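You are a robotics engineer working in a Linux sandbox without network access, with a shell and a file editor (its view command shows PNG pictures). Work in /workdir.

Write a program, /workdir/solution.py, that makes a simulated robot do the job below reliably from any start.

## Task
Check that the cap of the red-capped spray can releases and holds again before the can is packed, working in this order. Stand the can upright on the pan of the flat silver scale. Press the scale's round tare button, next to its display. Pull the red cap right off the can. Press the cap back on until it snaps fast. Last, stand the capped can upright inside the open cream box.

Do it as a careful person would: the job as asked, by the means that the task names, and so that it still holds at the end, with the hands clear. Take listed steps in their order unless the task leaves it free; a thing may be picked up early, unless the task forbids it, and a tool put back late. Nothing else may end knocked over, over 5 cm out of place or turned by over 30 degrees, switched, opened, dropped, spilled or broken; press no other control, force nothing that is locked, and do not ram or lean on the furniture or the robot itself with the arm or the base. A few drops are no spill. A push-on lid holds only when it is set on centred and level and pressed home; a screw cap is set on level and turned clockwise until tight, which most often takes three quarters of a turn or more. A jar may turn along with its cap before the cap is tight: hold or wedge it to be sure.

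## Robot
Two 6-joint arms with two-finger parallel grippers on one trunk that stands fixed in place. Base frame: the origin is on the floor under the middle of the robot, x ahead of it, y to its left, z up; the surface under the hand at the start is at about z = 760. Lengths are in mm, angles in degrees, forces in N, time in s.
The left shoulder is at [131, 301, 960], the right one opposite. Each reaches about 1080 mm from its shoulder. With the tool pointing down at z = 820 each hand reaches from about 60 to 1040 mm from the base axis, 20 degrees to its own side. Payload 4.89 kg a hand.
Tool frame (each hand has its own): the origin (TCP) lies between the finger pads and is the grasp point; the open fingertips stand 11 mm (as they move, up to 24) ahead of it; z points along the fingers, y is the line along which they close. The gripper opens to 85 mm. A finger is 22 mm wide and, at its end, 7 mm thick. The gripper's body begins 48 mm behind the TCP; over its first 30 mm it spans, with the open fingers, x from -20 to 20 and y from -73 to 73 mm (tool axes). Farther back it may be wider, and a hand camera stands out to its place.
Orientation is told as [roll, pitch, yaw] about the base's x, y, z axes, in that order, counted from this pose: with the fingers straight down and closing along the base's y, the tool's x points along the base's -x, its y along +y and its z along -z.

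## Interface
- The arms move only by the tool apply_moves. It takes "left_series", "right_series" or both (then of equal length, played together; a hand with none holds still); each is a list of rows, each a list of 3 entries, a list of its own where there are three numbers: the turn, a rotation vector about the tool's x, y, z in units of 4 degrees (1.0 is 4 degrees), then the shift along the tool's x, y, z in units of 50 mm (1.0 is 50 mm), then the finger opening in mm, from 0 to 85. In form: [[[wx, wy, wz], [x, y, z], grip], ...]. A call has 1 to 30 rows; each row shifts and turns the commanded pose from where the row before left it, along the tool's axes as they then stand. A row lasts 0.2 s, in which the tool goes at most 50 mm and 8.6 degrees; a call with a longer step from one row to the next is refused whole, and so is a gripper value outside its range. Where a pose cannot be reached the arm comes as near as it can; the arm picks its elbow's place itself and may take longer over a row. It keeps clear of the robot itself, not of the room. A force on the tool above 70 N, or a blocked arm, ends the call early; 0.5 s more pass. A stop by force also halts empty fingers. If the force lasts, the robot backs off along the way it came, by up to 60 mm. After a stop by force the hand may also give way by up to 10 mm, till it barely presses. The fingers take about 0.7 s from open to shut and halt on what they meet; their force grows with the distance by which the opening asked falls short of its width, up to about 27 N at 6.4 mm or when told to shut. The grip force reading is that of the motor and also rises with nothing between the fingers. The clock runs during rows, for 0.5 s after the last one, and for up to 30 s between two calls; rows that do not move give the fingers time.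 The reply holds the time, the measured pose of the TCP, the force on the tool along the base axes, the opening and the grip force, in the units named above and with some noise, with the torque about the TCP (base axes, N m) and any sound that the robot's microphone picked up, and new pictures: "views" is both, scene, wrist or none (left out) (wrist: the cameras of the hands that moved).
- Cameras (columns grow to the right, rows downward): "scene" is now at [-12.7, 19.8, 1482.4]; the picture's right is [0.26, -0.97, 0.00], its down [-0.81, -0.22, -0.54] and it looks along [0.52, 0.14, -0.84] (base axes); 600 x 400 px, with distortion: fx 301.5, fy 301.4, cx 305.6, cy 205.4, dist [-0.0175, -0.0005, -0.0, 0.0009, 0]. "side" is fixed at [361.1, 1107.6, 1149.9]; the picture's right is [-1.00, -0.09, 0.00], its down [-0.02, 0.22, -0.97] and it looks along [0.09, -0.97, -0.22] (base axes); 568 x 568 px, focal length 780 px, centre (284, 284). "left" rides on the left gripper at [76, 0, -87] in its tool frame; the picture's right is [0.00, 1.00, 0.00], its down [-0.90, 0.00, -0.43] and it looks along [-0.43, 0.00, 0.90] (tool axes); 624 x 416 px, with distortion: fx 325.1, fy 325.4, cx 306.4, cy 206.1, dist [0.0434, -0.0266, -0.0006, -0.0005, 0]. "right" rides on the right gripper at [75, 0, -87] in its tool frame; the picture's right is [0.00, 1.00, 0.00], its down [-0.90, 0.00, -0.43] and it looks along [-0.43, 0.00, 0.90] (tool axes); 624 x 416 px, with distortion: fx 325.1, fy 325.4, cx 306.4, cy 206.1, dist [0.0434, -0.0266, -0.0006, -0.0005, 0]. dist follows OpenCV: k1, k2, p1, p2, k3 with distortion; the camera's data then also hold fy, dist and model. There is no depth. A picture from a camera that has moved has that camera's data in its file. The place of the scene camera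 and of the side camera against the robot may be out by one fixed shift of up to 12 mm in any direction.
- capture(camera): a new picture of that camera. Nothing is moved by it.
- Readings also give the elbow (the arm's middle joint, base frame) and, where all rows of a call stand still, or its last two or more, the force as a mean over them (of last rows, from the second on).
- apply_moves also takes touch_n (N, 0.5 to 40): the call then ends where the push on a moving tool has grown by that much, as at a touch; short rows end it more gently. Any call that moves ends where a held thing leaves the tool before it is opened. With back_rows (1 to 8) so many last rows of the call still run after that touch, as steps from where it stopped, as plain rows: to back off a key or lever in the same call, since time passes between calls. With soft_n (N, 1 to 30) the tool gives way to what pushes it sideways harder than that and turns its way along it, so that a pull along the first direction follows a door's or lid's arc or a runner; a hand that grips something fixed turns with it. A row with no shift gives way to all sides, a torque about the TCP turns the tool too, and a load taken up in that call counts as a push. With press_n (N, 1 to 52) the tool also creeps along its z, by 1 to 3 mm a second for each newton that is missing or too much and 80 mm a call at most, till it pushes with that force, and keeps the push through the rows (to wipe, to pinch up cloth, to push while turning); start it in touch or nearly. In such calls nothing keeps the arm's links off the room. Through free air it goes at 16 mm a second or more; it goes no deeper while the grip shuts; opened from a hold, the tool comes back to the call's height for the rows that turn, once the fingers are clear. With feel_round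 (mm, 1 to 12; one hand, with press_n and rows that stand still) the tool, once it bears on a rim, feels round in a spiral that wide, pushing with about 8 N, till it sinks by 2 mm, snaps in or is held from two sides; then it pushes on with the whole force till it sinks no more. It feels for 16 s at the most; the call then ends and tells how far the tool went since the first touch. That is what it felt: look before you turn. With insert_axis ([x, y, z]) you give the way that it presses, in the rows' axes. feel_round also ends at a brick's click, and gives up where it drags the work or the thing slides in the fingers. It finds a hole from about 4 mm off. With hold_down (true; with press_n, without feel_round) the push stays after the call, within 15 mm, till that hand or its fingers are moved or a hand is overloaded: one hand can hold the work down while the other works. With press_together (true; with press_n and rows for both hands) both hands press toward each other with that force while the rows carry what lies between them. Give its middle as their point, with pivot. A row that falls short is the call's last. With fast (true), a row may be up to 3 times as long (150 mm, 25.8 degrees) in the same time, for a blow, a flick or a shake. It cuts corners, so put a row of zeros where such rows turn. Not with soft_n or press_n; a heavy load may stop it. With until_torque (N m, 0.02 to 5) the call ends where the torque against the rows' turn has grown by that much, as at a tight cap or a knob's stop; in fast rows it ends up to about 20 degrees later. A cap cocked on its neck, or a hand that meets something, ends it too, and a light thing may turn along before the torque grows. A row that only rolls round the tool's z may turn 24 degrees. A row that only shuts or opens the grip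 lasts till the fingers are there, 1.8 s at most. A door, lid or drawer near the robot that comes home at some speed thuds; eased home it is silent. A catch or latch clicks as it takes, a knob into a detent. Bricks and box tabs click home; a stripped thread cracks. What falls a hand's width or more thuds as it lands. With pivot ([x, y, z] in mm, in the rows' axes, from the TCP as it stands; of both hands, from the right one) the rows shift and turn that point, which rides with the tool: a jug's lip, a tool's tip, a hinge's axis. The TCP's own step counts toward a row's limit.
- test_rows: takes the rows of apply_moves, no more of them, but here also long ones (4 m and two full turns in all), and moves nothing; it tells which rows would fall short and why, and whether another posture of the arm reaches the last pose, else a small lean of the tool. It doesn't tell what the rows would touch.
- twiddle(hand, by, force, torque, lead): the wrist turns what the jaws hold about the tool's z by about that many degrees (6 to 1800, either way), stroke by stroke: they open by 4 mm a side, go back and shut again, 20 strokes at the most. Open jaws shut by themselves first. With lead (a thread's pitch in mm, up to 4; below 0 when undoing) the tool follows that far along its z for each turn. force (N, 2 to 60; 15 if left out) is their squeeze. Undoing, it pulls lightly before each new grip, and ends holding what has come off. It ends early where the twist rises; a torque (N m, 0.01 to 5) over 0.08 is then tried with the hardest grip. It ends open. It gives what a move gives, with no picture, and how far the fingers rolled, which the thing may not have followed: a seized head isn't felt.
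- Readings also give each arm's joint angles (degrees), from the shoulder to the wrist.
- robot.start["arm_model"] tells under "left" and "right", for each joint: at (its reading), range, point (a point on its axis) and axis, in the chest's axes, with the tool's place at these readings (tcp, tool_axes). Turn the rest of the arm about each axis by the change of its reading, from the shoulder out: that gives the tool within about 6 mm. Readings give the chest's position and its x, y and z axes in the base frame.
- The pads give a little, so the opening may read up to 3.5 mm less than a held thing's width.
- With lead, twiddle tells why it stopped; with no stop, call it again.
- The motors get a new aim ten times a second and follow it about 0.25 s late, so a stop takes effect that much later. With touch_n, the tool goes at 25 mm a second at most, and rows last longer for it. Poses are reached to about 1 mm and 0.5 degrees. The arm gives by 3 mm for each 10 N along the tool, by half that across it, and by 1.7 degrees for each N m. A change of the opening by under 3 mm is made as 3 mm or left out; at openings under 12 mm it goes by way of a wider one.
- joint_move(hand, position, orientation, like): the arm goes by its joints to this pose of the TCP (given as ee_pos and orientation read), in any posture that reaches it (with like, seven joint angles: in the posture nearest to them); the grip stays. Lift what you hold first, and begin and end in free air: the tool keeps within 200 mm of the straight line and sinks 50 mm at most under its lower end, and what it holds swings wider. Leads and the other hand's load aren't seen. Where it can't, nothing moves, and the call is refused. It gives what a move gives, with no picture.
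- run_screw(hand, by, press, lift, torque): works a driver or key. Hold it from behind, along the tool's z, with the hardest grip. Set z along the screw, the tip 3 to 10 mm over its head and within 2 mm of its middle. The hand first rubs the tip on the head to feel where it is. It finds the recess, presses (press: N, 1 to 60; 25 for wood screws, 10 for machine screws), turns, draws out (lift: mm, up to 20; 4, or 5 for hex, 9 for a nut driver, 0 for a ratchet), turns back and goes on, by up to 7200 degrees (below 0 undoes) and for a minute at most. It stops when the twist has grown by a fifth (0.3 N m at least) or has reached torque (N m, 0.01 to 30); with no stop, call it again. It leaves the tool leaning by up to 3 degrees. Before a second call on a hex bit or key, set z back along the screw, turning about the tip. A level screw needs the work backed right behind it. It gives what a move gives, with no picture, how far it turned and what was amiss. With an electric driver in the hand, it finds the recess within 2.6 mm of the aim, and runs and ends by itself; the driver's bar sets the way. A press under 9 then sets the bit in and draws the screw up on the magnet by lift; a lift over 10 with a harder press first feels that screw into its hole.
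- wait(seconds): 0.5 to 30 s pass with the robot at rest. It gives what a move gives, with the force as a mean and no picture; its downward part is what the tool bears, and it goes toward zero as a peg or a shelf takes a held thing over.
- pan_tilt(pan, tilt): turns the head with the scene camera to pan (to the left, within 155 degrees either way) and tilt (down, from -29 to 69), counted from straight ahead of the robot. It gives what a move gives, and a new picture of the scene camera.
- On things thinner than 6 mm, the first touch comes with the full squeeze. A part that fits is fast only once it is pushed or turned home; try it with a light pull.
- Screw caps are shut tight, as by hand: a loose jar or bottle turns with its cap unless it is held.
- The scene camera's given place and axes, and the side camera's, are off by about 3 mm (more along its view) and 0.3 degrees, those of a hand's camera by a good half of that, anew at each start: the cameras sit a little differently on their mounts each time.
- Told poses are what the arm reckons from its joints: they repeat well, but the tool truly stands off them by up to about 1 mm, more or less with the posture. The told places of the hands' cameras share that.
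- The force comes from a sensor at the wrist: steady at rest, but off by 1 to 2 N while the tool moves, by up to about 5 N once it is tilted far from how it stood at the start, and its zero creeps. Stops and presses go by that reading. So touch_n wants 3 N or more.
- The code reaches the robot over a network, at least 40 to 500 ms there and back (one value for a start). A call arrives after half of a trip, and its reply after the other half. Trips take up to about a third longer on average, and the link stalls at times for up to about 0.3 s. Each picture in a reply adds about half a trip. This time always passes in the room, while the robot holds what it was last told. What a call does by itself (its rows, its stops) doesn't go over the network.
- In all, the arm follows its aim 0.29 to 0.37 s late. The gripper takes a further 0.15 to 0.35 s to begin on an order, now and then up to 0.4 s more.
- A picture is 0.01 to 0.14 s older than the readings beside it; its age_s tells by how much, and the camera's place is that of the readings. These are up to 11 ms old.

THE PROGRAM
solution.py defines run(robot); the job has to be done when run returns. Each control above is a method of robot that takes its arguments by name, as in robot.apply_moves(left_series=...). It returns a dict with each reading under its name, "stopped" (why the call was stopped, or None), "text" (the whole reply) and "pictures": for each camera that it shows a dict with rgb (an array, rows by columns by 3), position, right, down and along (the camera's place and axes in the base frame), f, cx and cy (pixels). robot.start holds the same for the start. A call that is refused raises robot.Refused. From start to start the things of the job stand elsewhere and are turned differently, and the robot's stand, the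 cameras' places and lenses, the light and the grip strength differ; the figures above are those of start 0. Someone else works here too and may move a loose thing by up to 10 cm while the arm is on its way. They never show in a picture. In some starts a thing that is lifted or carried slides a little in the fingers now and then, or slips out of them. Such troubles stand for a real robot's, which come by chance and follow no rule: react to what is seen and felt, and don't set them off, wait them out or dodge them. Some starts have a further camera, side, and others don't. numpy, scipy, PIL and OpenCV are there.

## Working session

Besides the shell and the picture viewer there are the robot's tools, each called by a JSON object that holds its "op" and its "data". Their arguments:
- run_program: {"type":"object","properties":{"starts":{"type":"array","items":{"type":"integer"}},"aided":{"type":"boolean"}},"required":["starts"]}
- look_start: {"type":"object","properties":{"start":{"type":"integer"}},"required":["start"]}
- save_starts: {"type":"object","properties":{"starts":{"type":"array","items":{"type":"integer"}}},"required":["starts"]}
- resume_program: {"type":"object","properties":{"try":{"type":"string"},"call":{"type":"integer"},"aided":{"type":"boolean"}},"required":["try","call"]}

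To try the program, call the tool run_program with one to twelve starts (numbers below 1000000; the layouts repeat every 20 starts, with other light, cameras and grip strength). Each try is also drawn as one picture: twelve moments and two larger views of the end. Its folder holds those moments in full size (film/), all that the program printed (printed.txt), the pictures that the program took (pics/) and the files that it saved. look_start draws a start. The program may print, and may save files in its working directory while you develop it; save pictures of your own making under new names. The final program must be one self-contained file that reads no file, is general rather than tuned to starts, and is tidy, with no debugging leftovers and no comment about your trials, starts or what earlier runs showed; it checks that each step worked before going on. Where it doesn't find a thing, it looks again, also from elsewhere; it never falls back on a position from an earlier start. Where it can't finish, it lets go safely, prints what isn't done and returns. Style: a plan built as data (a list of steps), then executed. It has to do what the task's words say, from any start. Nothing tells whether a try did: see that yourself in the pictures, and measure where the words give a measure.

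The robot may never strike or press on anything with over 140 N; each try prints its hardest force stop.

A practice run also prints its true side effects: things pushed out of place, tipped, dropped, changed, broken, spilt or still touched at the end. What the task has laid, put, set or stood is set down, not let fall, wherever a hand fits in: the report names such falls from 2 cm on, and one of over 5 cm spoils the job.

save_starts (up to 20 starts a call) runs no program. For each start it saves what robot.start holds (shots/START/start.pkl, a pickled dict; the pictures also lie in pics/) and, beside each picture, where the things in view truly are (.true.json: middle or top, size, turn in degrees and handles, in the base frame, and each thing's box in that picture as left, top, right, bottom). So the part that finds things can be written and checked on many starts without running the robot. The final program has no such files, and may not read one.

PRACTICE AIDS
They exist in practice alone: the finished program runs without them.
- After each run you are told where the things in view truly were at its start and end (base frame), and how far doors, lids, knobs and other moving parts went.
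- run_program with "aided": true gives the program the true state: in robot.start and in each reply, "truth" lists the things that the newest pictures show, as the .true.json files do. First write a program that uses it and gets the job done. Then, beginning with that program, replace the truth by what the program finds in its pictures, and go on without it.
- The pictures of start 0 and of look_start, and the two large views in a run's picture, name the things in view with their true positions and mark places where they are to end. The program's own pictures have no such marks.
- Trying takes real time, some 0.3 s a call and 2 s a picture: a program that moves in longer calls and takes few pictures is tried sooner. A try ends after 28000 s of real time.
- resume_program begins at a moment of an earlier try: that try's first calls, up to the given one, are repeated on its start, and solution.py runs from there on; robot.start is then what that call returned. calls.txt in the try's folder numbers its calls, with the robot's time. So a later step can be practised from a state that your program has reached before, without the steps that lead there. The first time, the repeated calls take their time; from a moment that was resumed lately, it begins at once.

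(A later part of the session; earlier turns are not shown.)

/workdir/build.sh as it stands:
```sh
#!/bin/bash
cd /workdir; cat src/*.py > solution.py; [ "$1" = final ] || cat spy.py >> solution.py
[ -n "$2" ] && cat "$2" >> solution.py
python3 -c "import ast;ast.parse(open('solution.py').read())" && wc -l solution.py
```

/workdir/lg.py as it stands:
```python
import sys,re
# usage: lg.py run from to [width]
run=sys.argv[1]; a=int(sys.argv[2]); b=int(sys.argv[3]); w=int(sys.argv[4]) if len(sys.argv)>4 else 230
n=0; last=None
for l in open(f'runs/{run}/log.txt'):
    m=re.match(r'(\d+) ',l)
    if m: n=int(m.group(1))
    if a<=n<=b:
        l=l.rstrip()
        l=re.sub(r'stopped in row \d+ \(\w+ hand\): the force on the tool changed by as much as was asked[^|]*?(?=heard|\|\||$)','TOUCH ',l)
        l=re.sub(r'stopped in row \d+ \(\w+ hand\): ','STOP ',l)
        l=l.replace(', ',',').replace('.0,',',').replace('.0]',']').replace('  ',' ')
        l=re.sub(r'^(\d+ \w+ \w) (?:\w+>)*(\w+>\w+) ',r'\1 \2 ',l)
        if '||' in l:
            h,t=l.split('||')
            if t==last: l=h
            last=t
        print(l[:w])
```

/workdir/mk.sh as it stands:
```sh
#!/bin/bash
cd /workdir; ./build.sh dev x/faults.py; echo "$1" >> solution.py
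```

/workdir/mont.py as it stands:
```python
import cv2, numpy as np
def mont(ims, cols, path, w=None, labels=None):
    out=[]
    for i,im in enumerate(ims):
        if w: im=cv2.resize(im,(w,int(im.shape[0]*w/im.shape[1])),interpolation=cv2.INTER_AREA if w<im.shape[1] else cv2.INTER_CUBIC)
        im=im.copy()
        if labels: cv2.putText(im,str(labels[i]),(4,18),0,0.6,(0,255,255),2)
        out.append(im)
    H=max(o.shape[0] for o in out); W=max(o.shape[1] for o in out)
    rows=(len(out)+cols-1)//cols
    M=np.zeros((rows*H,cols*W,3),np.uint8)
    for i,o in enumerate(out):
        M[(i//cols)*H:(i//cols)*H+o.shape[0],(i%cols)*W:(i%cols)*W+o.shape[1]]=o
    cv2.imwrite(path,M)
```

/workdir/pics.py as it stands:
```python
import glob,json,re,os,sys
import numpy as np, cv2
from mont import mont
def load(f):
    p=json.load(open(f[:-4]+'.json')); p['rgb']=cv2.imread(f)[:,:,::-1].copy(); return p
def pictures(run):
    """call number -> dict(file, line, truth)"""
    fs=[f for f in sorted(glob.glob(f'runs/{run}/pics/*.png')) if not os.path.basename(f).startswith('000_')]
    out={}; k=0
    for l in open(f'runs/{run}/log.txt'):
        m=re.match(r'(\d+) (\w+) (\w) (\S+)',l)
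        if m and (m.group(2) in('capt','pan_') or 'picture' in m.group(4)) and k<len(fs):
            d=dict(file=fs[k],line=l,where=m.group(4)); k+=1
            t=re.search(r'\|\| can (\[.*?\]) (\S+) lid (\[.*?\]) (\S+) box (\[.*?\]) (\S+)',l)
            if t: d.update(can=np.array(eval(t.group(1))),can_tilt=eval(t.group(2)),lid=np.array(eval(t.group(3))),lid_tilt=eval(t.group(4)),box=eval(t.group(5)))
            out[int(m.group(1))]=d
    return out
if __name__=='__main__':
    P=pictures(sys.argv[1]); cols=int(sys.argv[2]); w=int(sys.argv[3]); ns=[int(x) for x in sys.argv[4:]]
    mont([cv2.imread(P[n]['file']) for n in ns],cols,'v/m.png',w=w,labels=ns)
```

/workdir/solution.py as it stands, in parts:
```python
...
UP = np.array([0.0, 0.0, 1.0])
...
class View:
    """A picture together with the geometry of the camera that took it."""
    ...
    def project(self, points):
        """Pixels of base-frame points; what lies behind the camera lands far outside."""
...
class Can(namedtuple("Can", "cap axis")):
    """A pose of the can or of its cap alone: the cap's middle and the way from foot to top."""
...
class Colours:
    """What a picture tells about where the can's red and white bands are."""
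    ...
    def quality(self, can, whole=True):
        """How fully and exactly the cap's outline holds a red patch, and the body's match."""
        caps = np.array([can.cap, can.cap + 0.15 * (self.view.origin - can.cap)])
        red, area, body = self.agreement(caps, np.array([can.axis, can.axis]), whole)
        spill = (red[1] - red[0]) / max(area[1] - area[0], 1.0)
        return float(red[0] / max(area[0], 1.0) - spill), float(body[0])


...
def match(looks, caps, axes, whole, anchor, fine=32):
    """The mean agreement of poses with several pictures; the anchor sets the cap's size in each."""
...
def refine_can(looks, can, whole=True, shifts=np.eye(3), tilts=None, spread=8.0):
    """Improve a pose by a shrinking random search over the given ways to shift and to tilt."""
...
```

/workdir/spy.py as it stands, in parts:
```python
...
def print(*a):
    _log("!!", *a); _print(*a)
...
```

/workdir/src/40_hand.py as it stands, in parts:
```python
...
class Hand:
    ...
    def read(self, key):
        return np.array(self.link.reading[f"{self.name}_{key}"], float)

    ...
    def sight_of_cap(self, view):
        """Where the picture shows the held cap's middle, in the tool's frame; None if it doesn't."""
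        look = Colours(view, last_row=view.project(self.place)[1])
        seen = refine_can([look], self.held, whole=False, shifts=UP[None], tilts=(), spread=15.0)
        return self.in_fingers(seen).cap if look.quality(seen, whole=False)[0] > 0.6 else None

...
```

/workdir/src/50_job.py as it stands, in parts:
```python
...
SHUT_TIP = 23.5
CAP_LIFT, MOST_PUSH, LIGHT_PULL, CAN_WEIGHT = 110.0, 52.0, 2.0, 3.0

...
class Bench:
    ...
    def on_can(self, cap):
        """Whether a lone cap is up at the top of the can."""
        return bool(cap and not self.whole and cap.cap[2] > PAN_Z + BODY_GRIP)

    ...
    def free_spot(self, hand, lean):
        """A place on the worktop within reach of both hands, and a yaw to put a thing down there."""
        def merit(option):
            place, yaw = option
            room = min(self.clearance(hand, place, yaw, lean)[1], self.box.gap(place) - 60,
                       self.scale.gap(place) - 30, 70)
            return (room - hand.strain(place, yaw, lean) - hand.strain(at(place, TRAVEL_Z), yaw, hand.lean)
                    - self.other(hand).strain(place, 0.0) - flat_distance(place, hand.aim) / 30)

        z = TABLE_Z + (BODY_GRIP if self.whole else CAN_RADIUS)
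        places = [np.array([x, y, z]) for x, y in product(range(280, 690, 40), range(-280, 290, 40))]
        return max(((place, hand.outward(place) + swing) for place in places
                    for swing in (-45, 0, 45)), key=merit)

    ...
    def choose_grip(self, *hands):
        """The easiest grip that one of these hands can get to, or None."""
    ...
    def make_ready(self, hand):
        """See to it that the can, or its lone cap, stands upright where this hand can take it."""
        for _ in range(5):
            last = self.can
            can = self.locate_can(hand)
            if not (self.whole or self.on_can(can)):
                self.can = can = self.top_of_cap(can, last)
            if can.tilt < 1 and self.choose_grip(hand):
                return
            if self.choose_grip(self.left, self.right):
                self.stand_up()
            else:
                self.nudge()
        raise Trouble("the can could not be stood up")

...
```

```bash
cd /workdir && cat > t_slide.py <<'EOF'
from solution import *
from pics import pictures, load
import re,sys
for run in ('010_start12','014_start2','014_start3','009_start6','007_start5'):
    P=pictures(run)
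    for n,d in P.items():
        m=re.match(r'(\d+) \w+ (\w) (\S+) t\S+ (\[.*?\]) (\[.*?\]) F (\[.*?\]) g (\S+) (\S+)',d['line'])
        if not m or 'lid' not in d or not 45<float(m.group(7))<70: continue
        if not('take>' in d['where'] or 'check_load' in d['where']) or 'hold_body' in d['where']: continue
        p=np.array(eval(m.group(4))); v=View(load(d['file'])); look=Colours(v,last_row=v.project(p)[1])
        u=d['lid']-d['can']; u=u/np.linalg.norm(u) if 65<np.linalg.norm(u)<78 and d['lid_tilt']==d['can_tilt'] and d['lid_tilt']>20 else UP
        if d['lid_tilt']>20 and u is UP: continue
        out=[]
        for off in (0,15,30,45):
            seen=refine_can([look],Can(d['lid']+off*UP,u),whole=False,shifts=UP[None],tilts=(),spread=15.0)
            out.append('%5.1f q%.2f'%(seen.cap[2]-d['lid'][2],look.quality(seen,False)[0]))
        print(run,n,d['where'][-28:],'g',m.group(7),'dz %.0f'%(d['lid'][2]-p[2]),out)
EOF
python3 t_slide.py | cut -c1-170 | head -70
```

```text
010_start12 15 n_pan>pick>take>picture>rest g 65.5 dz 3 [' -4.3 q0.89', ' -4.3 q0.89', ' -4.3 q0.89', ' -4.3 q0.89']
010_start12 17 grip>check_load>picture>rest g 64.1 dz -37 [' -1.4 q0.93', ' -1.3 q0.93', ' -1.4 q0.93', ' -1.4 q0.93']
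010_start12 34 n_pan>pick>take>picture>rest g 65.5 dz 2 [' -2.1 q0.90', ' -2.1 q0.90', ' -2.0 q0.90', ' -2.1 q0.90']
010_start12 36 grip>check_load>picture>rest g 65.5 dz 2 [' -2.3 q0.91', ' -2.2 q0.91', ' -2.2 q0.91', ' -2.2 q0.91']
010_start12 38 grip>check_load>picture>rest g 65.5 dz 3 [' -3.8 q0.90', ' -3.8 q0.90', ' -3.8 q0.90', ' -3.9 q0.90']
010_start12 41 down>check_load>picture>rest g 65.5 dz 2 [' -5.0 q0.89', ' -4.2 q0.87', ' -3.6 q0.87', ' -4.8 q0.88']
010_start12 73 p>hold_cap>take>picture>rest g 65.2 dz 2 ['  0.8 q0.95', '  0.8 q0.95', '  0.8 q0.95', '  0.8 q0.95']
010_start12 79 _cap>check_load>picture>rest g 65.2 dz 2 ['  0.9 q0.95', '  0.9 q0.95', '  0.9 q0.95', '  0.9 q0.95']
010_start12 109 pack>pick>take>picture>rest g 65.2 dz 3 ['  1.7 q0.97', '  1.7 q0.97', '  1.7 q0.97', '  1.7 q0.97']
010_start12 111 grip>check_load>picture>rest g 65.2 dz 2 ['  2.7 q0.97', '  2.7 q0.97', '  2.8 q0.96', '  2.7 q0.96']
010_start12 113 grip>check_load>picture>rest g 65.2 dz 3 ['  1.2 q0.95', '  1.2 q0.95', '  1.3 q0.95', '  1.2 q0.95']
010_start12 116 pack>check_load>picture>rest g 65.2 dz 4 ['  2.1 q0.98', '  2.2 q0.97', '  2.2 q0.97', '  2.1 q0.97']
010_start12 118 pack>check_load>picture>rest g 65.2 dz 3 ['  2.6 q0.98', '  2.5 q0.98', '  2.5 q0.98', '  2.5 q0.98']
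010_start12 120 pack>check_load>picture>rest g 65.2 dz 3 ['  1.0 q0.96', '  1.0 q0.96', '  1.0 q0.96', '  1.0 q0.96']
010_start12 125 down>check_load>picture>rest g 65.2 dz 4 [' -0.4 q0.96', ' -0.4 q0.96', ' -0.5 q0.96', ' -0.4 q0.96']
014_start2 18 pan>fetch>grasp>take>picture g 64.8 dz 3 [' -1.7 q0.97', ' -1.7 q0.97', ' -1.7 q0.97', ' -1.7 q0.97']
014_start2 20 heck_grip>check_load>picture g 64.8 dz 3 [' -1.4 q0.93', ' -1.4 q0.93', ' -1.4 q0.93', ' -1.4 q0.93']
014_start2 22 heck_grip>check_load>picture g 64.8 dz 2 [' -0.3 q0.98', ' -0.3 q0.98', ' -0.4 q0.98', ' -0.4 q0.98']
014_start2 25 >set_down>check_load>picture g 64.8 dz 3 ['  0.5 q0.97', '  0.5 q0.97', '  0.5 q0.97', '  0.5 q0.97']
014_start2 60 >take_cap>grasp>take>picture g 65.9 dz 3 [' -5.5 q0.82', ' -5.5 q0.82', ' -5.6 q0.82', ' -5.5 q0.82']
014_start2 123 >take_cap>grasp>take>picture g 58.0 dz -4 [' -5.1 q0.93', ' -5.2 q0.93', ' -5.1 q0.93', ' -5.2 q0.93']
014_start2 133 ettle_cap>check_load>picture g 65.7 dz -3 [' -6.6 q0.74', ' -6.5 q0.74', ' -6.5 q0.74', ' -6.5 q0.74']
014_start2 209 >take_cap>grasp>take>picture g 57.3 dz -4 [' -5.1 q0.92', ' -5.1 q0.92', ' -5.1 q0.92', ' -5.1 q0.92']
014_start2 219 ettle_cap>check_load>picture g 64.8 dz -3 [' -6.1 q0.74', ' -6.2 q0.74', ' -6.3 q0.74', ' -6.2 q0.74']
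014_start2 269 >stand_up>grasp>take>picture g 65.9 dz 2 [' -6.6 q0.64', ' -7.1 q0.65', ' -6.4 q0.64', ' -6.7 q0.64']
014_start2 271 heck_grip>check_load>picture g 65.9 dz 1 [' -9.3 q0.65', ' -9.3 q0.65', ' -9.3 q0.65', ' -9.3 q0.65']
014_start2 302 >take_cap>grasp>take>picture g 58.0 dz -4 [' -5.0 q0.94', ' -5.0 q0.94', ' -4.9 q0.94', ' -5.0 q0.94']
014_start2 312 ettle_cap>check_load>picture g 65.9 dz -3 [' -4.9 q0.75', ' -4.9 q0.75', ' -4.9 q0.75', ' -4.9 q0.75']
014_start2 368 >take_cap>grasp>take>picture g 65.7 dz 0 [' -9.8 q0.66', ' -9.8 q0.66', ' -9.8 q0.66', ' -9.8 q0.66']
014_start2 378 ettle_cap>check_load>picture g 65.7 dz 1 ['-10.0 q0.65', '-10.0 q0.65', '-10.0 q0.65', '-10.0 q0.65']
014_start2 411 ack>fetch>grasp>take>picture g 65.2 dz 3 [' -6.5 q0.81', ' -6.6 q0.81', ' -6.6 q0.81', ' -6.5 q0.81']
014_start2 413 heck_grip>check_load>picture g 65.2 dz 2 [' -6.1 q0.80', ' -6.1 q0.80', ' -6.1 q0.80', ' -6.2 q0.80']
014_start2 415 heck_grip>check_load>picture g 65.2 dz 2 [' -7.7 q0.73', ' -7.7 q0.73', ' -7.7 q0.73', ' -7.9 q0.73']
014_start2 418 _into_box>check_load>picture g 65.2 dz 2 [' -8.5 q0.81', ' -8.5 q0.81', ' -8.4 q0.81', ' -8.4 q0.81']
014_start3 18 pan>fetch>grasp>take>picture g 65.7 dz 3 [' -1.7 q0.87', ' -1.7 q0.87', ' -1.8 q0.87', ' -1.6 q0.86']
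014_start3 20 heck_grip>check_load>picture g 65.7 dz 4 [' -3.6 q0.88', ' -3.6 q0.88', ' -3.6 q0.88', ' -3.7 q0.88']
014_start3 22 heck_grip>check_load>picture g 65.7 dz 3 [' -4.6 q0.86', ' -4.6 q0.86', ' -4.6 q0.86', ' -4.6 q0.86']
014_start3 25 >set_down>check_load>picture g 65.7 dz 3 [' -2.0 q0.85', ' -2.0 q0.85', ' -2.0 q0.85', ' -1.9 q0.85']
014_start3 66 >take_cap>grasp>take>picture g 66.0 dz 2 ['  0.5 q0.88', '  0.5 q0.88', '  0.4 q0.88', '  0.5 q0.88']
014_start3 102 >take_cap>grasp>take>picture g 65.7 dz 2 ['  0.9 q0.86', '  0.6 q0.86', '  0.6 q0.86', '  0.5 q0.87']
014_start3 112 ettle_cap>check_load>picture g 65.7 dz 2 ['  0.9 q0.91', '  0.9 q0.91', '  1.0 q0.91', '  1.0 q0.91']
014_start3 137 ingertips>grasp>take>picture g 65.7 dz 3 [' -1.7 q0.88', ' -1.6 q0.88', ' -1.6 q0.88', ' -1.7 q0.88']
014_start3 164 ack>fetch>grasp>take>picture g 65.7 dz 3 [' -1.7 q0.85', ' -1.7 q0.85', ' -1.7 q0.85', ' -1.7 q0.85']
014_start3 166 heck_grip>check_load>picture g 65.7 dz 2 ['  0.1 q0.89', '  0.1 q0.89', '  0.1 q0.89', '  0.0 q0.89']
014_start3 168 heck_grip>check_load>picture g 65.7 dz 3 [' -1.9 q0.87', ' -1.9 q0.87', ' -2.0 q0.88', ' -1.9 q0.87']
014_start3 171 _into_box>check_load>picture g 65.7 dz 2 [' -0.4 q0.87', ' -0.4 q0.87', ' -0.4 q0.87', ' -0.4 q0.87']
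014_start3 192 ack>fetch>grasp>take>picture g 65.7 dz 3 ['  2.5 q0.91', '  2.6 q0.91', '  2.6 q0.91', '  2.5 q0.91']
014_start3 194 heck_grip>check_load>picture g 65.7 dz 4 ['  2.1 q0.89', '  2.1 q0.89', '  2.1 q0.89', '  2.1 q0.89']
014_start3 198 >set_down>check_load>picture g 65.7 dz 3 ['  2.9 q0.90', '  2.8 q0.90', '  2.8 q0.90', '  2.9 q0.90']
009_start6 15 n_pan>pick>take>picture>rest g 66.1 dz 2 ['  2.9 q0.87', '  2.9 q0.87', '  2.9 q0.87', '  2.9 q0.87']
009_start6 17 grip>check_load>picture>rest g 66.1 dz 3 ['  0.7 q0.88', '  0.7 q0.88', '  0.7 q0.88', '  0.7 q0.88']
009_start6 19 grip>check_load>picture>rest g 66.1 dz 2 ['  3.6 q0.93', '  3.7 q0.93', '  3.6 q0.93', '  3.6 q0.93']
009_start6 22 down>check_load>picture>rest g 66.1 dz 2 ['  3.4 q0.88', '  3.4 q0.88', '  3.4 q0.88', '  3.4 q0.88']
009_start6 54 p>hold_cap>take>picture>rest g 65.5 dz 2 ['  1.5 q0.84', '  1.5 q0.84', '  1.5 q0.84', '  1.5 q0.84']
009_start6 61 _cap>check_load>picture>rest g 65.1 dz 2 ['  0.4 q0.88', '  0.4 q0.88', '  0.4 q0.88', '  0.4 q0.88']
009_start6 88 pack>pick>take>picture>rest g 64.8 dz 2 ['  0.9 q0.90', '  0.9 q0.90', '  0.9 q0.90', '  1.0 q0.90']
009_start6 90 grip>check_load>picture>rest g 64.8 dz 2 ['  0.7 q0.90', '  0.7 q0.90', '  0.8 q0.90', '  0.7 q0.90']
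009_start6 92 grip>check_load>picture>rest g 64.8 dz 2 ['  2.0 q0.85', '  2.0 q0.85', '  2.0 q0.85', '  1.9 q0.85']
009_start6 95 pack>check_load>picture>rest g 64.8 dz 2 ['  0.3 q0.90', '  0.3 q0.90', '  0.3 q0.90', '  0.3 q0.91']
009_start6 100 down>check_load>picture>rest g 64.8 dz 2 ['  0.6 q0.84', '  0.6 q0.84', '  0.6 q0.84', '  0.6 q0.84']
007_start5 14 n_pan>pick>take>picture>rest g 65.2 dz -3 [' -1.3 q0.69', ' -1.3 q0.69', ' -1.3 q0.69', ' 64.6 q0.00']
007_start5 16 grip>check_load>picture>rest g 65.2 dz -4 [' -1.0 q0.72', ' -1.0 q0.72', ' -1.0 q0.72', ' 64.6 q0.00']
007_start5 20 grip>check_load>picture>rest g 65.2 dz 67 [' -2.2 q1.02', ' -2.2 q1.02', ' -2.3 q1.02', ' -2.3 q1.03']
007_start5 23 down>check_load>picture>rest g 65.2 dz 67 [' -2.2 q1.05', ' -2.3 q1.05', ' -2.3 q1.05', ' -2.2 q1.05']
007_start5 56 p>hold_cap>take>picture>rest g 65.6 dz 3 ['  3.0 q0.86', '  3.0 q0.86', '  3.0 q0.86', '  3.0 q0.86']
007_start5 61 _cap>check_load>picture>rest g 65.6 dz 3 ['  3.9 q0.85', '  3.9 q0.85', '  3.9 q0.85', '  3.9 q0.85']
007_start5 88 pack>pick>take>picture>rest g 65.6 dz 3 ['  4.4 q0.86', '  4.4 q0.86', '  4.4 q0.86', '  4.4 q0.86']
007_start5 90 grip>check_load>picture>rest g 65.6 dz 3 ['  5.4 q0.88', '  5.3 q0.88', '  5.2 q0.88', '  5.3 q0.88']
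007_start5 92 grip>check_load>picture>rest g 65.6 dz 3 ['  1.4 q0.85', '  1.4 q0.85', '  1.5 q0.85', '  1.4 q0.85']
007_start5 95 pack>check_load>picture>rest g 65.6 dz 3 ['  0.4 q0.85', '  0.4 q0.85', '  0.4 q0.85', '  0.5 q0.85']
```

```bash
cd /workdir && sed -i 's/whole=False)\[0\] > 0.6 else None/whole=False)[0] > 0.5 else None/' src/40_hand.py && ./mk.sh 'FAULTS=("cap","tips","box")'
```

```text
1511 solution.py
```

{"op": "run_program", "data": {"starts": [2,4,6], "aided": true}}

```text
start 2: the program ran to its end; ended at 656 s after 267 calls; force stops 0; side effects: lubricant/cap was dropped, not set down; picture: runs/015_start2/film.png
truly, at the start (base frame, mm): penetrating oil can middle [426.0, -62.0, 841.0], turned 4.0 degrees; kitchen scale pan top [518.0, 270.0, 778.0], turned -90.0 degrees; kitchen scale tare button middle [414.0, 215.0, 779.0], slid to -0.0 (shut 0.0, open 2.0); A-marked box top [531.0, -390.0, 763.0], turned 98.0 degrees; A-marked box rear latch middle [511.0, -251.0, 911.0], turned to 165.0 degrees (shut 0.0, open 165.0); grey latch tongue middle [509.0, -241.0, 904.0], turned to 0.0 degrees (shut 0.0, open 20.0); lid middle [426.0, -62.0, 913.0], turned 4.0 degrees; A-marked box middle [531.0, -390.0, 848.0], turned 98.0 degrees; kitchen scale middle [500.0, 270.0, 769.0], turned -90.0 degrees; A-marked box front latch middle [551.0, -529.0, 911.0], turned to 165.0 degrees (shut 0.0, open 165.0); grey latch tongue middle [553.0, -539.0, 904.0], turned to 0.0 degrees (shut 0.0, open 20.0); grey strap end middle [877.0, -156.0, 771.0], turned to -0.0 degrees (shut 0.0, open 33.0); loading pin middle [840.0, 270.0, 855.0], turned -70.0 degrees; A-marked box lid handle middle [912.0, -176.0, 771.0], slid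 to -0.0 (shut 0.0, open 22.0); A-marked box lid middle [912.0, -176.0, 768.0], turned -30.0 degrees; collar grip middle [831.0, -433.0, 775.0], turned to -0.0 degrees (shut 0.0, open 40.0)
truly, at the end (base frame, mm): penetrating oil can middle [516.0, 268.0, 859.0], turned 56.0 degrees; kitchen scale pan top [518.0, 270.0, 778.0], turned -90.0 degrees; kitchen scale tare button middle [414.0, 215.0, 779.0], slid to -0.0 (shut 0.0, open 2.0); A-marked box top [531.0, -390.0, 763.0], turned 98.0 degrees; lid middle [534.0, 441.0, 783.0], turned 75.0 degrees; A-marked box front latch middle [551.0, -529.0, 911.0], turned to 165.0 degrees (shut 0.0, open 165.0); grey latch tongue middle [553.0, -539.0, 904.0], turned to 0.0 degrees (shut 0.0, open 20.0); kitchen scale middle [500.0, 270.0, 769.0], turned -90.0 degrees; A-marked box middle [531.0, -390.0, 848.0], turned 98.0 degrees; loading pin middle [840.0, 270.0, 855.0], turned -70.0 degrees; A-marked box rear latch middle [511.0, -251.0, 911.0], turned to 165.0 degrees (shut 0.0, open 165.0); grey latch tongue middle [509.0, -241.0, 904.0], turned to 0.0 degrees (shut 0.0, open 20.0); 1.25 kg weight plate middle [878.0, 547.0, 785.0], turned 5.0 degrees
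truly, parts that move: kitchen scale tare button slides from 0 (shut) to 2 (open) mm: -0 at the start, -0 to 1.5 on the way, -0 at the end; A-marked box rear latch turns from 0 (shut) to 165 (open) degrees: 165 at the start, 165 to 165 on the way, 165 at the end; grey latch tongue turns from 0 (shut) to 20 (open) degrees: 0 at the start, 0 to 0 on the way, 0 at the end; A-marked box front latch turns from 0 (shut) to 165 (open) degrees: 165 at the start, 165 to 165 on the way, 165 at the end; grey latch tongue turns from 0 (shut) to 20 (open) degrees: 0 at the start, 0 to 0 on the way, 0 at the end; grey strap end turns from 0 (shut) to 33 (open) degrees: -0 at the start, -0 to -0 on the way, -0 at the end; A-marked box lid handle slides from 0 (shut) to 22 (open) mm: -0 at the start, -0 to -0 on the way, -0 at the end; collar grip turns from 0 (shut) to 40 (open) degrees: -0 at the start, -0 to -0 on the way, -0 at the end
press the cap back on: dropped on purpose
press the cap back on: no hand can get at the can
press the cap back on: no hand can get at the can
press the cap back on: no hand can get at the can
press the cap back on: no hand can get at the can
press the cap back on: no hand can get at the can
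press the cap back on: no hand can get at the can
press the cap back on: no hand can get at the can
press the cap back on: no hand can get at the can
press the cap back on: no hand can get at the can
Not done: press the cap back on; stand the can in the box

start 4: the program ran to its end; ended at 869 s after 460 calls; force stops 0; side effects: lubricant/cap on the floor; lubricant/cap was dropped, not set down; picture: runs/015_start4/film.png
truly, at the start (base frame, mm): penetrating oil can middle [330.0, 68.0, 841.0], turned 92.0 degrees; kitchen scale pan top [568.0, 320.0, 778.0], turned -90.0 degrees; kitchen scale tare button middle [464.0, 265.0, 779.0], slid to -0.0 (shut 0.0, open 2.0); A-marked box top [523.0, -148.0, 763.0], turned -85.0 degrees; A-marked box front latch middle [510.0, -8.0, 911.0], turned to 165.0 degrees (shut 0.0, open 165.0); grey latch tongue middle [509.0, 2.0, 904.0], turned to 0.0 degrees (shut 0.0, open 20.0); lid middle [330.0, 68.0, 913.0], turned 92.0 degrees; kitchen scale middle [550.0, 320.0, 769.0], turned -90.0 degrees; A-marked box middle [523.0, -148.0, 848.0], turned -85.0 degrees; A-marked box rear latch middle [536.0, -288.0, 911.0], turned to 165.0 degrees (shut 0.0, open 165.0); grey latch tongue middle [537.0, -298.0, 904.0], turned to 0.0 degrees (shut 0.0, open 20.0); loading pin middle [890.0, 320.0, 855.0], turned -70.0 degrees
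truly, at the end (base frame, mm): penetrating oil can middle [567.0, 321.0, 859.0], turned 145.0 degrees; kitchen scale pan top [568.0, 320.0, 778.0], turned -90.0 degrees; kitchen scale tare button middle [464.0, 265.0, 779.0], slid to -0.0 (shut 0.0, open 2.0); grey latch tongue middle [537.0, -298.0, 904.0], turned to 0.0 degrees (shut 0.0, open 20.0); A-marked box rear latch middle [536.0, -288.0, 911.0], turned to 165.0 degrees (shut 0.0, open 165.0)
truly, parts that move: kitchen scale tare button slides from 0 (shut) to 2 (open) mm: -0 at the start, -0 to 1.6 on the way, -0 at the end; A-marked box front latch turns from 0 (shut) to 165 (open) degrees: 165 at the start, 165 to 165 on the way, 165 at the end; grey latch tongue turns from 0 (shut) to 20 (open) degrees: 0 at the start, 0 to 0 on the way, 0 at the end; A-marked box rear latch turns from 0 (shut) to 165 (open) degrees: 165 at the start, 165 to 165 on the way, 165 at the end; grey latch tongue turns from 0 (shut) to 20 (open) degrees: 0 at the start, 0 to 0 on the way, 0 at the end; grey latch tongue turns from 0 (shut) to 20 (open) degrees: 0 at the start, 0 to 0 on the way, 0 at the end
press the cap back on: dropped on purpose
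press the cap back on: the right hand fell short of its aim
press the cap back on: not found: can
press the cap back on: not found: can
press the cap back on: not found: can
press the cap back on: not found: can
press the cap back on: not found: can
press the cap back on: not found: can
press the cap back on: not found: can
press the cap back on: not found: can
Not done: press the cap back on; stand the can in the box

start 6: the program ran to its end; ended at 670 s after 388 calls; force stops 0; side effects: lubricant/cap on the floor; picture: runs/015_start6/film.png
truly, at the start (base frame, mm): penetrating oil can middle [350.0, -168.0, 841.0], turned 2.0 degrees; kitchen scale pan top [568.0, 220.0, 778.0], turned -90.0 degrees; kitchen scale tare button middle [464.0, 165.0, 779.0], slid to -0.0 (shut 0.0, open 2.0); A-marked box top [545.0, -383.0, 763.0], turned -29.0 degrees; A-marked box front latch middle [421.0, -316.0, 911.0], turned to 165.0 degrees (shut 0.0, open 165.0); grey latch tongue middle [413.0, -311.0, 904.0], turned to 0.0 degrees (shut 0.0, open 20.0); A-marked box rear latch middle [668.0, -450.0, 911.0], turned to 165.0 degrees (shut 0.0, open 165.0); grey latch tongue middle [677.0, -455.0, 904.0], turned to 0.0 degrees (shut 0.0, open 20.0); A-marked box middle [545.0, -383.0, 848.0], turned -29.0 degrees; kitchen scale middle [550.0, 220.0, 769.0], turned -90.0 degrees; lid middle [350.0, -168.0, 913.0], turned 2.0 degrees; loading pin middle [890.0, 220.0, 855.0], turned -70.0 degrees
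truly, at the end (base frame, mm): penetrating oil can middle [572.0, 219.0, 859.0], turned 67.0 degrees; kitchen scale pan top [568.0, 220.0, 778.0], turned -90.0 degrees; kitchen scale tare button middle [464.0, 165.0, 779.0], slid to -0.0 (shut 0.0, open 2.0); A-marked box top [545.0, -383.0, 763.0], turned -29.0 degrees; A-marked box front latch middle [421.0, -316.0, 911.0], turned to 165.0 degrees (shut 0.0, open 165.0); grey latch tongue middle [413.0, -311.0, 904.0], turned to 0.0 degrees (shut 0.0, open 20.0); A-marked box rear latch middle [668.0, -450.0, 911.0], turned to 165.0 degrees (shut 0.0, open 165.0); grey latch tongue middle [677.0, -455.0, 904.0], turned to 0.0 degrees (shut 0.0, open 20.0); A-marked box middle [545.0, -383.0, 848.0], turned -29.0 degrees
truly, parts that move: kitchen scale tare button slides from 0 (shut) to 2 (open) mm: -0 at the start, -0 to 1.3 on the way, -0 at the end; A-marked box front latch turns from 0 (shut) to 165 (open) degrees: 165 at the start, 165 to 165 on the way, 165 at the end; grey latch tongue turns from 0 (shut) to 20 (open) degrees: 0 at the start, 0 to 0 on the way, 0 at the end; A-marked box rear latch turns from 0 (shut) to 165 (open) degrees: 165 at the start, 165 to 165 on the way, 165 at the end; grey latch tongue turns from 0 (shut) to 20 (open) degrees: 0 at the start, 0 to 0 on the way, 0 at the end; grey latch tongue turns from 0 (shut) to 20 (open) degrees: 0 at the start, 0 to 0 on the way, 0 at the end
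press the cap back on: dropped on purpose
press the cap back on: not found: can
press the cap back on: not found: can
press the cap back on: not found: can
press the cap back on: not found: can
press the cap back on: not found: can
press the cap back on: not found: can
press the cap back on: not found: can
press the cap back on: not found: can
press the cap back on: not found: can
Not done: press the cap back on; stand the can in the box
```

```bash
cd /workdir && for s in 2 4 6; do grep -B4 -A4 "FAULT cap" runs/015_start$s/log.txt | grep -v "^ " | sed 's/, /,/g; s/\.0\b//g' | awk '{$3="";$4="";print}' | cut -c1-190; echo; done; python3 lg.py 015_start2 68 100 190; python3 lg.py 015_start4 68 80 190
```

```text
61 appl   t134 [516.8,269.2,931.4] [-0.1,-0.1,56.7] F [-0.1,0.2,-0.3] g 65.9 42.9 heard: pop || can [517,269,859] 0 lid [517,269,934] 0 box [531,-390] 98
62 appl   t138 [516.6,269,1040.7] [0.1,0.2,56.3] F [0,-0.2,-0.8] g 65.9 42.8 || can [517,269,859] 0 lid [517,269,1043] 0 box [531,-390] 98
63 appl   t139 [516.4,268.2,860.3] [-0.4,84.9,74.6] F [-0.8,3.1,0.4] g 65.7 43 || can [517,269,859] 0 lid [517,269,1043] 0 box [531,-390] 98
!! FAULT   56 0
64 appl   t141 [527.8,303.6,1040.4] [0,-0.1,56.2] F [-0.1,0.3,-0.1] g 65.9 43 || can [517,269,859] 0 lid [528,304,1043] 0 box [531,-390] 98
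65 appl   t144 [527.8,303.6,1040.4] [0,-0.1,56.2] F [-0.1,0,-0.4] g 72.8 0 heard: thud || can [517,269,859] 0 lid [539,305,914] 65 box [531,-390] 98
66 appl   t146 [527.8,303.6,1040.4] [0,-0.1,56.2] F [-0.1,-0.1,-0.5] g 0 34.8 || can [517,269,859] 0 lid [539,305,914] 65 box [531,-390] 98
!! press   back on: dropped on purpose

61 appl   t125 [567.3,321.1,928.7] [0.1,-15,55.3] F [-1.4,-2.3,-7.6] g 66 19.3 || can [567,321,860] 0 lid [567,321,932] 0 box [523,-148] -85
62 appl   t127 [567.4,321.3,935.1] [0.1,-15.1,55.3] F [0,-0.8,-1.2] g 66 19.6 heard: pop || can [567,321,859] 0 lid [567,321,938] 0 box [523,-148] -85
63 appl   t130 [566.2,320.4,1040.6] [0.1,-15.1,55.8] F [0.2,-0.7,-1.3] g 66 19.6 || can [567,321,859] 0 lid [566,320,1044] 0 box [523,-148] -85
64 appl   t132 [566.7,321.5,861] [-0.9,85,73.8] F [0,0.2,0.7] g 65.7 20.1 || can [567,321,859] 0 lid [566,321,1044] 0 box [523,-148] -85
!! FAULT   56 15
65 appl   t133 [535.6,347.6,1041.6] [0.1,-15.1,55.8] F [0.1,-1,-0.9] g 66 19.9 || can [567,321,859] 0 lid [535,348,1044] 0 box [523,-148] -85
66 appl   t135 [535.4,347.8,1041.2] [0.1,-15.1,55.8] F [0.3,-0.7,-0.8] g 71.9 0.1 heard: thud || can [567,321,859] 0 lid [535,348,1044] 0 box [523,-148] -85
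67 appl   t137 [535.4,347.8,1041.3] [0.1,-15.1,55.8] F [0.1,-0.7,-0.9] g 0 14.5 || can [567,321,859] 0 lid [535,348,1044] 0 box [523,-148] -85
!! press   back on: dropped on purpose

61 appl   t125 [572.7,220.6,931.9] [-0.2,-0.1,51.1] F [0.2,-0.7,0.1] g 65.1 38.2 heard: pop || can [571,219,859] 0 lid [572,219,935] 1 box [545,-383] -29
62 appl   t129 [572,221.6,1040.9] [0.2,0.1,51.6] F [0.5,-0.4,-0.1] g 65.1 37.7 || can [571,219,859] 0 lid [572,220,1044] 1 box [545,-383] -29
63 appl   t130 [572.1,220.8,859.2] [0.2,84.9,75.3] F [-0.5,-2.7,0.1] g 64.8 39.6 || can [571,219,859] 0 lid [572,220,1044] 1 box [545,-383] -29
!! FAULT   51 0
64 appl   t131 [552,221.7,1041] [-0.3,-0.1,51.6] F [0.7,0.1,0.6] g 65.1 37 || can [571,219,859] 0 lid [551,221,1044] 1 box [545,-383] -29
65 appl   t133 [552.1,221.7,1040.9] [-0.2,-0.1,51.6] F [0.6,0.2,0.1] g 72.1 0.1 heard: thud,thud || can [571,219,859] 0 lid [439,161,811] 88 box [545,-383] -29
66 appl   t135 [552.2,221.8,1040.9] [-0.3,-0.1,51.6] F [0.7,0.2,0.4] g 0 29.6 heard: thud,thud || can [571,219,859] 0 lid [439,161,811] 88 box [545,-383] -29
!! press   back on: dropped on purpose

68 appl r park>travel t154 [433.2,-548.5,1151] [0.4,0.1,0.4] F [0.8,0.1,-0.3] g 84.8 0.0 || can [517,269,859] 0 lid [539,305,914] 65 box [531,-390] 98.0
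69 appl l locate_can>let_go t155 [516.5,268.3,860.3] [-0.1,85,74.9] F [-0.5,2.9,2.9] g 65.7 42.7 TOUCH 
70 appl l let_go>set_fingers t157 [516.4,268.3,860.3] [-0.2,85,74.8] F [-0.6,3.3,0.4] g 85.3 0.0 || can [517,269,859] 0 lid [533,310,912] 65 box [531,-390] 98.0
71 appl l let_go>withdraw t159 [550.3,393.5,872] [0,85,75] F [-0.7,2.8,0.7] g 85.3 0.0 || can [517,269,859] 0 lid [565,436,923] 66 box [531,-390] 98.0
72 appl l let_go>withdraw t161 [551.1,393.1,1030.2] [-0.3,84.8,74.7] F [-1.2,3,0] g 85.3 0.1 || can [517,269,859] 0 lid [566,436,1081] 66 box [531,-390] 98.0
73 appl l park>travel t165 [430.5,550.2,1149.8] [-0.2,0.2,0] F [-0.7,-0.1,-0.1] g 85.3 0.2 heard: thud || can [517,269,859] 0 lid [534,441,783] 0 box [531,-390] 98.0
74 test r look_at>can_travel t-1 None None F None g None None 
75 appl r look_at>travel t171 [456.3,304.5,1080.4] [0,-0.2,57] F [0.4,-0.6,-0.7] g 84.8 0.0 
76 appl r look_at>picture t173 [456.3,304.5,1080.5] [0,-0.2,57] F [0.1,-0.3,-0.6] g 84.8 0.0 
77 appl r look_at>travel t175 [558.7,241.1,1080.1] [0,0.2,57.6] F [0.1,0,-0.9] g 84.8 0.1 
78 appl r look_at>picture t176 [558.6,241.2,1080] [-0.1,0.3,57.5] F [-0.1,0.2,-0.5] g 84.8 0.0 
   = find_can Can[532.1,439.1,784.6] ax[-0.02,-0.03,1] [[0.93,0],[0.92,0]]
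   = refine_can xy Can[532.4,440.2,783] ax[0,0,1] [[0.92,0],[0.92,0]]
79 appl r park>travel t183 [426.3,-549.2,1147.1] [0.3,-0.1,-0.3] F [-0.2,-0.2,-0.5] g 84.8 0.0 
80 test l look_at>can_travel t-1 None None F None g None None 
81 appl l look_at>travel t185 [422.4,495.5,1079.7] [0.2,0,2.4] F [-0.6,0,-0.2] g 85.3 0.1 
82 appl l look_at>picture t186 [422.5,495.9,1079.9] [0.2,0.1,2.4] F [-0.6,0.2,-0.1] g 85.3 0.0 
83 appl l look_at>travel t188 [426.9,375,1080.5] [0.1,-0.2,2.4] F [-0.3,0.4,-0.1] g 85.3 0.0 
84 appl l look_at>picture t189 [426.9,375.5,1080.5] [-0.1,-0.2,2.5] F [-0.3,0.2,-0.2] g 85.3 0.0 
   = find_can Can[535.9,440.9,778.6] ax[-0.03,-0,1] [[0.93,0],[0.93,0]]
   = refine_can xy Can[534,440.8,783] ax[0,0,1] [[0.93,0],[0.93,0]]
85 appl l top_of_cap>travel t193 [534.2,440.8,1029.8] [0,-0.1,2.4] F [-0.3,0.2,-0.5] g 0.0 30.8 
86 appl l top_of_cap>travel t195 [533.8,440.4,849.5] [0,0.1,2.4] F [-0.3,-0.4,0.1] g 0.0 30.9 
87 appl l make_ready>top_of_cap t199 [533.7,440.2,828.6] [0,0.1,2.4] F [-0.4,0,1.5] g 0.0 32.4 TOUCH 
88 appl l top_of_cap>withdraw t201 [532.7,440,1030.1] [0,0.1,2.4] F [-0.8,-0.4,-0.5] g 0.0 30.5 
89 appl l park>travel t204 [430,550,1150.3] [-0.2,-0.3,0.4] F [-0.3,-0.2,-0.6] g 85.3 0.0 
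90 test r choose_grip>can_travel t-1 None None F None g None None 
91 appl l hold_body>travel t209 [549,394.3,1028.2] [5.5,84.9,80.2] F [-0.7,3.1,0.7] g 85.3 0.0 
92 appl l hold_body>travel t211 [550.5,394.2,871.4] [0.7,85,75.7] F [-0.8,3.5,0.8] g 85.3 0.0 
93 appl l take_cap>hold_body t217 [516.5,269.3,860.6] [0.6,84.8,75.7] F [-0.4,3.5,1.1] g 85.3 0.0 
94 appl l take>set_fingers t219 [516.1,269.7,859.9] [-0.5,85,74.5] F [-0.2,2.6,0.5] g 65.7 42.1 || can [516,269,859] 0 lid [534,441,783] 0 box [531,-390] 98.0
95 appl l take>picture t221 [516.1,269.7,859.9] [-0.6,85.1,74.5] F [-0.3,2.4,0.5] g 65.7 42.2 
   = refine_can xy Can[516,269.6,756.3] ax[-0,0,1] [[0,0]]
!! press the cap back on: no hand can get at the can
96 wait l regroup t227 [516.1,269.7,859.9] [-0.4,85.1,74.6] F [-0.3,2.7,0.2] g 65.7 41.8 
97 appl l locate_can>let_go t229 [516.2,269.7,859.8] [0.7,85,75.8] F [-0.5,2.7,1.7] g 65.7 42.4 TOUCH 
98 appl l let_go>set_fingers t230 [516.2,269.7,859.8] [0.8,85.1,75.9] F [-0.5,2.9,0.5] g 85.3 0.0 
99 appl l let_go>withdraw t232 [549.9,394.7,871.4] [-4.4,84.9,70.8] F [-1.2,2.1,0.6] g 85.3 0.0 
100 appl l let_go>withdraw t234 [549.7,394.8,1030.2] [0.8,84.8,76] F [-0.9,2.5,0.1] g 85.3 0.1 
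68 wait r regroup t139 [535.4,347.8,1041.3] [0.1,-15.1,55.8] F [0.2,-1,-1.3] g 0.0 14.5 || can [567,321,859] 0 lid [535,348,1044] 0 box [523,-148] -85.0
69 appl r park>travel t144 [426.1,-549.1,1151.9] [-0.3,-0.2,-0.3] F [-0.2,-0.2,-0.2] g 85.1 0.0 
70 appl l locate_can>let_go t146 [566.7,321.3,861] [-0.7,85,73.9] F [0,-0.8,1.8] g 65.7 18.9 TOUCH 
71 appl l let_go>set_fingers t147 [566.7,321.3,861] [-1,85,73.7] F [0,-0.1,0.8] g 84.8 0.0 
72 appl l let_go>withdraw t149 [600.9,446.4,872.1] [-1.1,85,73.6] F [-0.1,0.3,-0.2] g 85.1 0.1 
73 appl l let_go>withdraw t151 [601.5,446.4,1030] [4.8,85,79.5] F [0.2,0.3,-0.2] g 85.1 0.1 
74 test l look_at>can_travel t-1 None None F None g None None 
75 appl l look_at>travel t155 [508.6,413,1080.1] [-0.1,-0.2,-8.8] F [0.1,0.3,-0.6] g 84.8 0.0 
76 appl l look_at>picture t157 [508.7,412.9,1080] [-0.1,-0.2,-8.7] F [0.1,0.5,-0.5] g 84.8 0.1 
77 appl l look_at>travel t158 [488.8,294,1079.9] [0.1,-0.2,-8.7] F [-0.2,1.4,0.7] g 84.8 0.0 
78 appl l look_at>picture t159 [488.9,294.1,1079.8] [0,-0.2,-8.7] F [0,1.2,0.6] g 84.8 0.0 
   = find_can None
   = find_can None
   = find_can Can[1093,-11.5,-888.5] ax[0.72,-0.41,0.56] [[0.05,0]]
79 appl l park>travel t162 [431,550.1,1149.4] [0,0.3,-0.2] F [0.2,0,-0.1] g 84.8 0.0 
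80 pan_ l locate_can>survey t164 [431,549.7,1149.6] [-0.1,0.2,-0.2] F [0,-0.2,0.1] g 84.8 0.0 
   = find_can Can[398.4,628.2,662.7] ax[0.92,-0.38,0.14] [[0.6,0]]
```

```bash
cd /workdir && python3 - <<'EOF'
p='src/50_job.py'; s=open(p).read()
s=s.replace("CAN_WEIGHT = 110.0,","CAN_WEIGHT = 80.0,")
s=s.replace('''            if can.tilt < 1 and self.choose_grip(hand):
''','''            under_left_arm = not (self.whole or self.on_can(can)) and can.cap[1] > self.scale.y
            if can.tilt < 1 and not under_left_arm and self.choose_grip(hand):
''')
s=s.replace('''product(range(280, 690, 40), range(-280, 290, 40))]''','''product(range(280, 690, 40), np.arange(-280, self.scale.y - 20, 40))]''')
open(p,'w').write(s)
EOF
./mk.sh 'FAULTS=("cap","tips","box"); CAP_OFF=(0,28)'
```

```text
1512 solution.py
```

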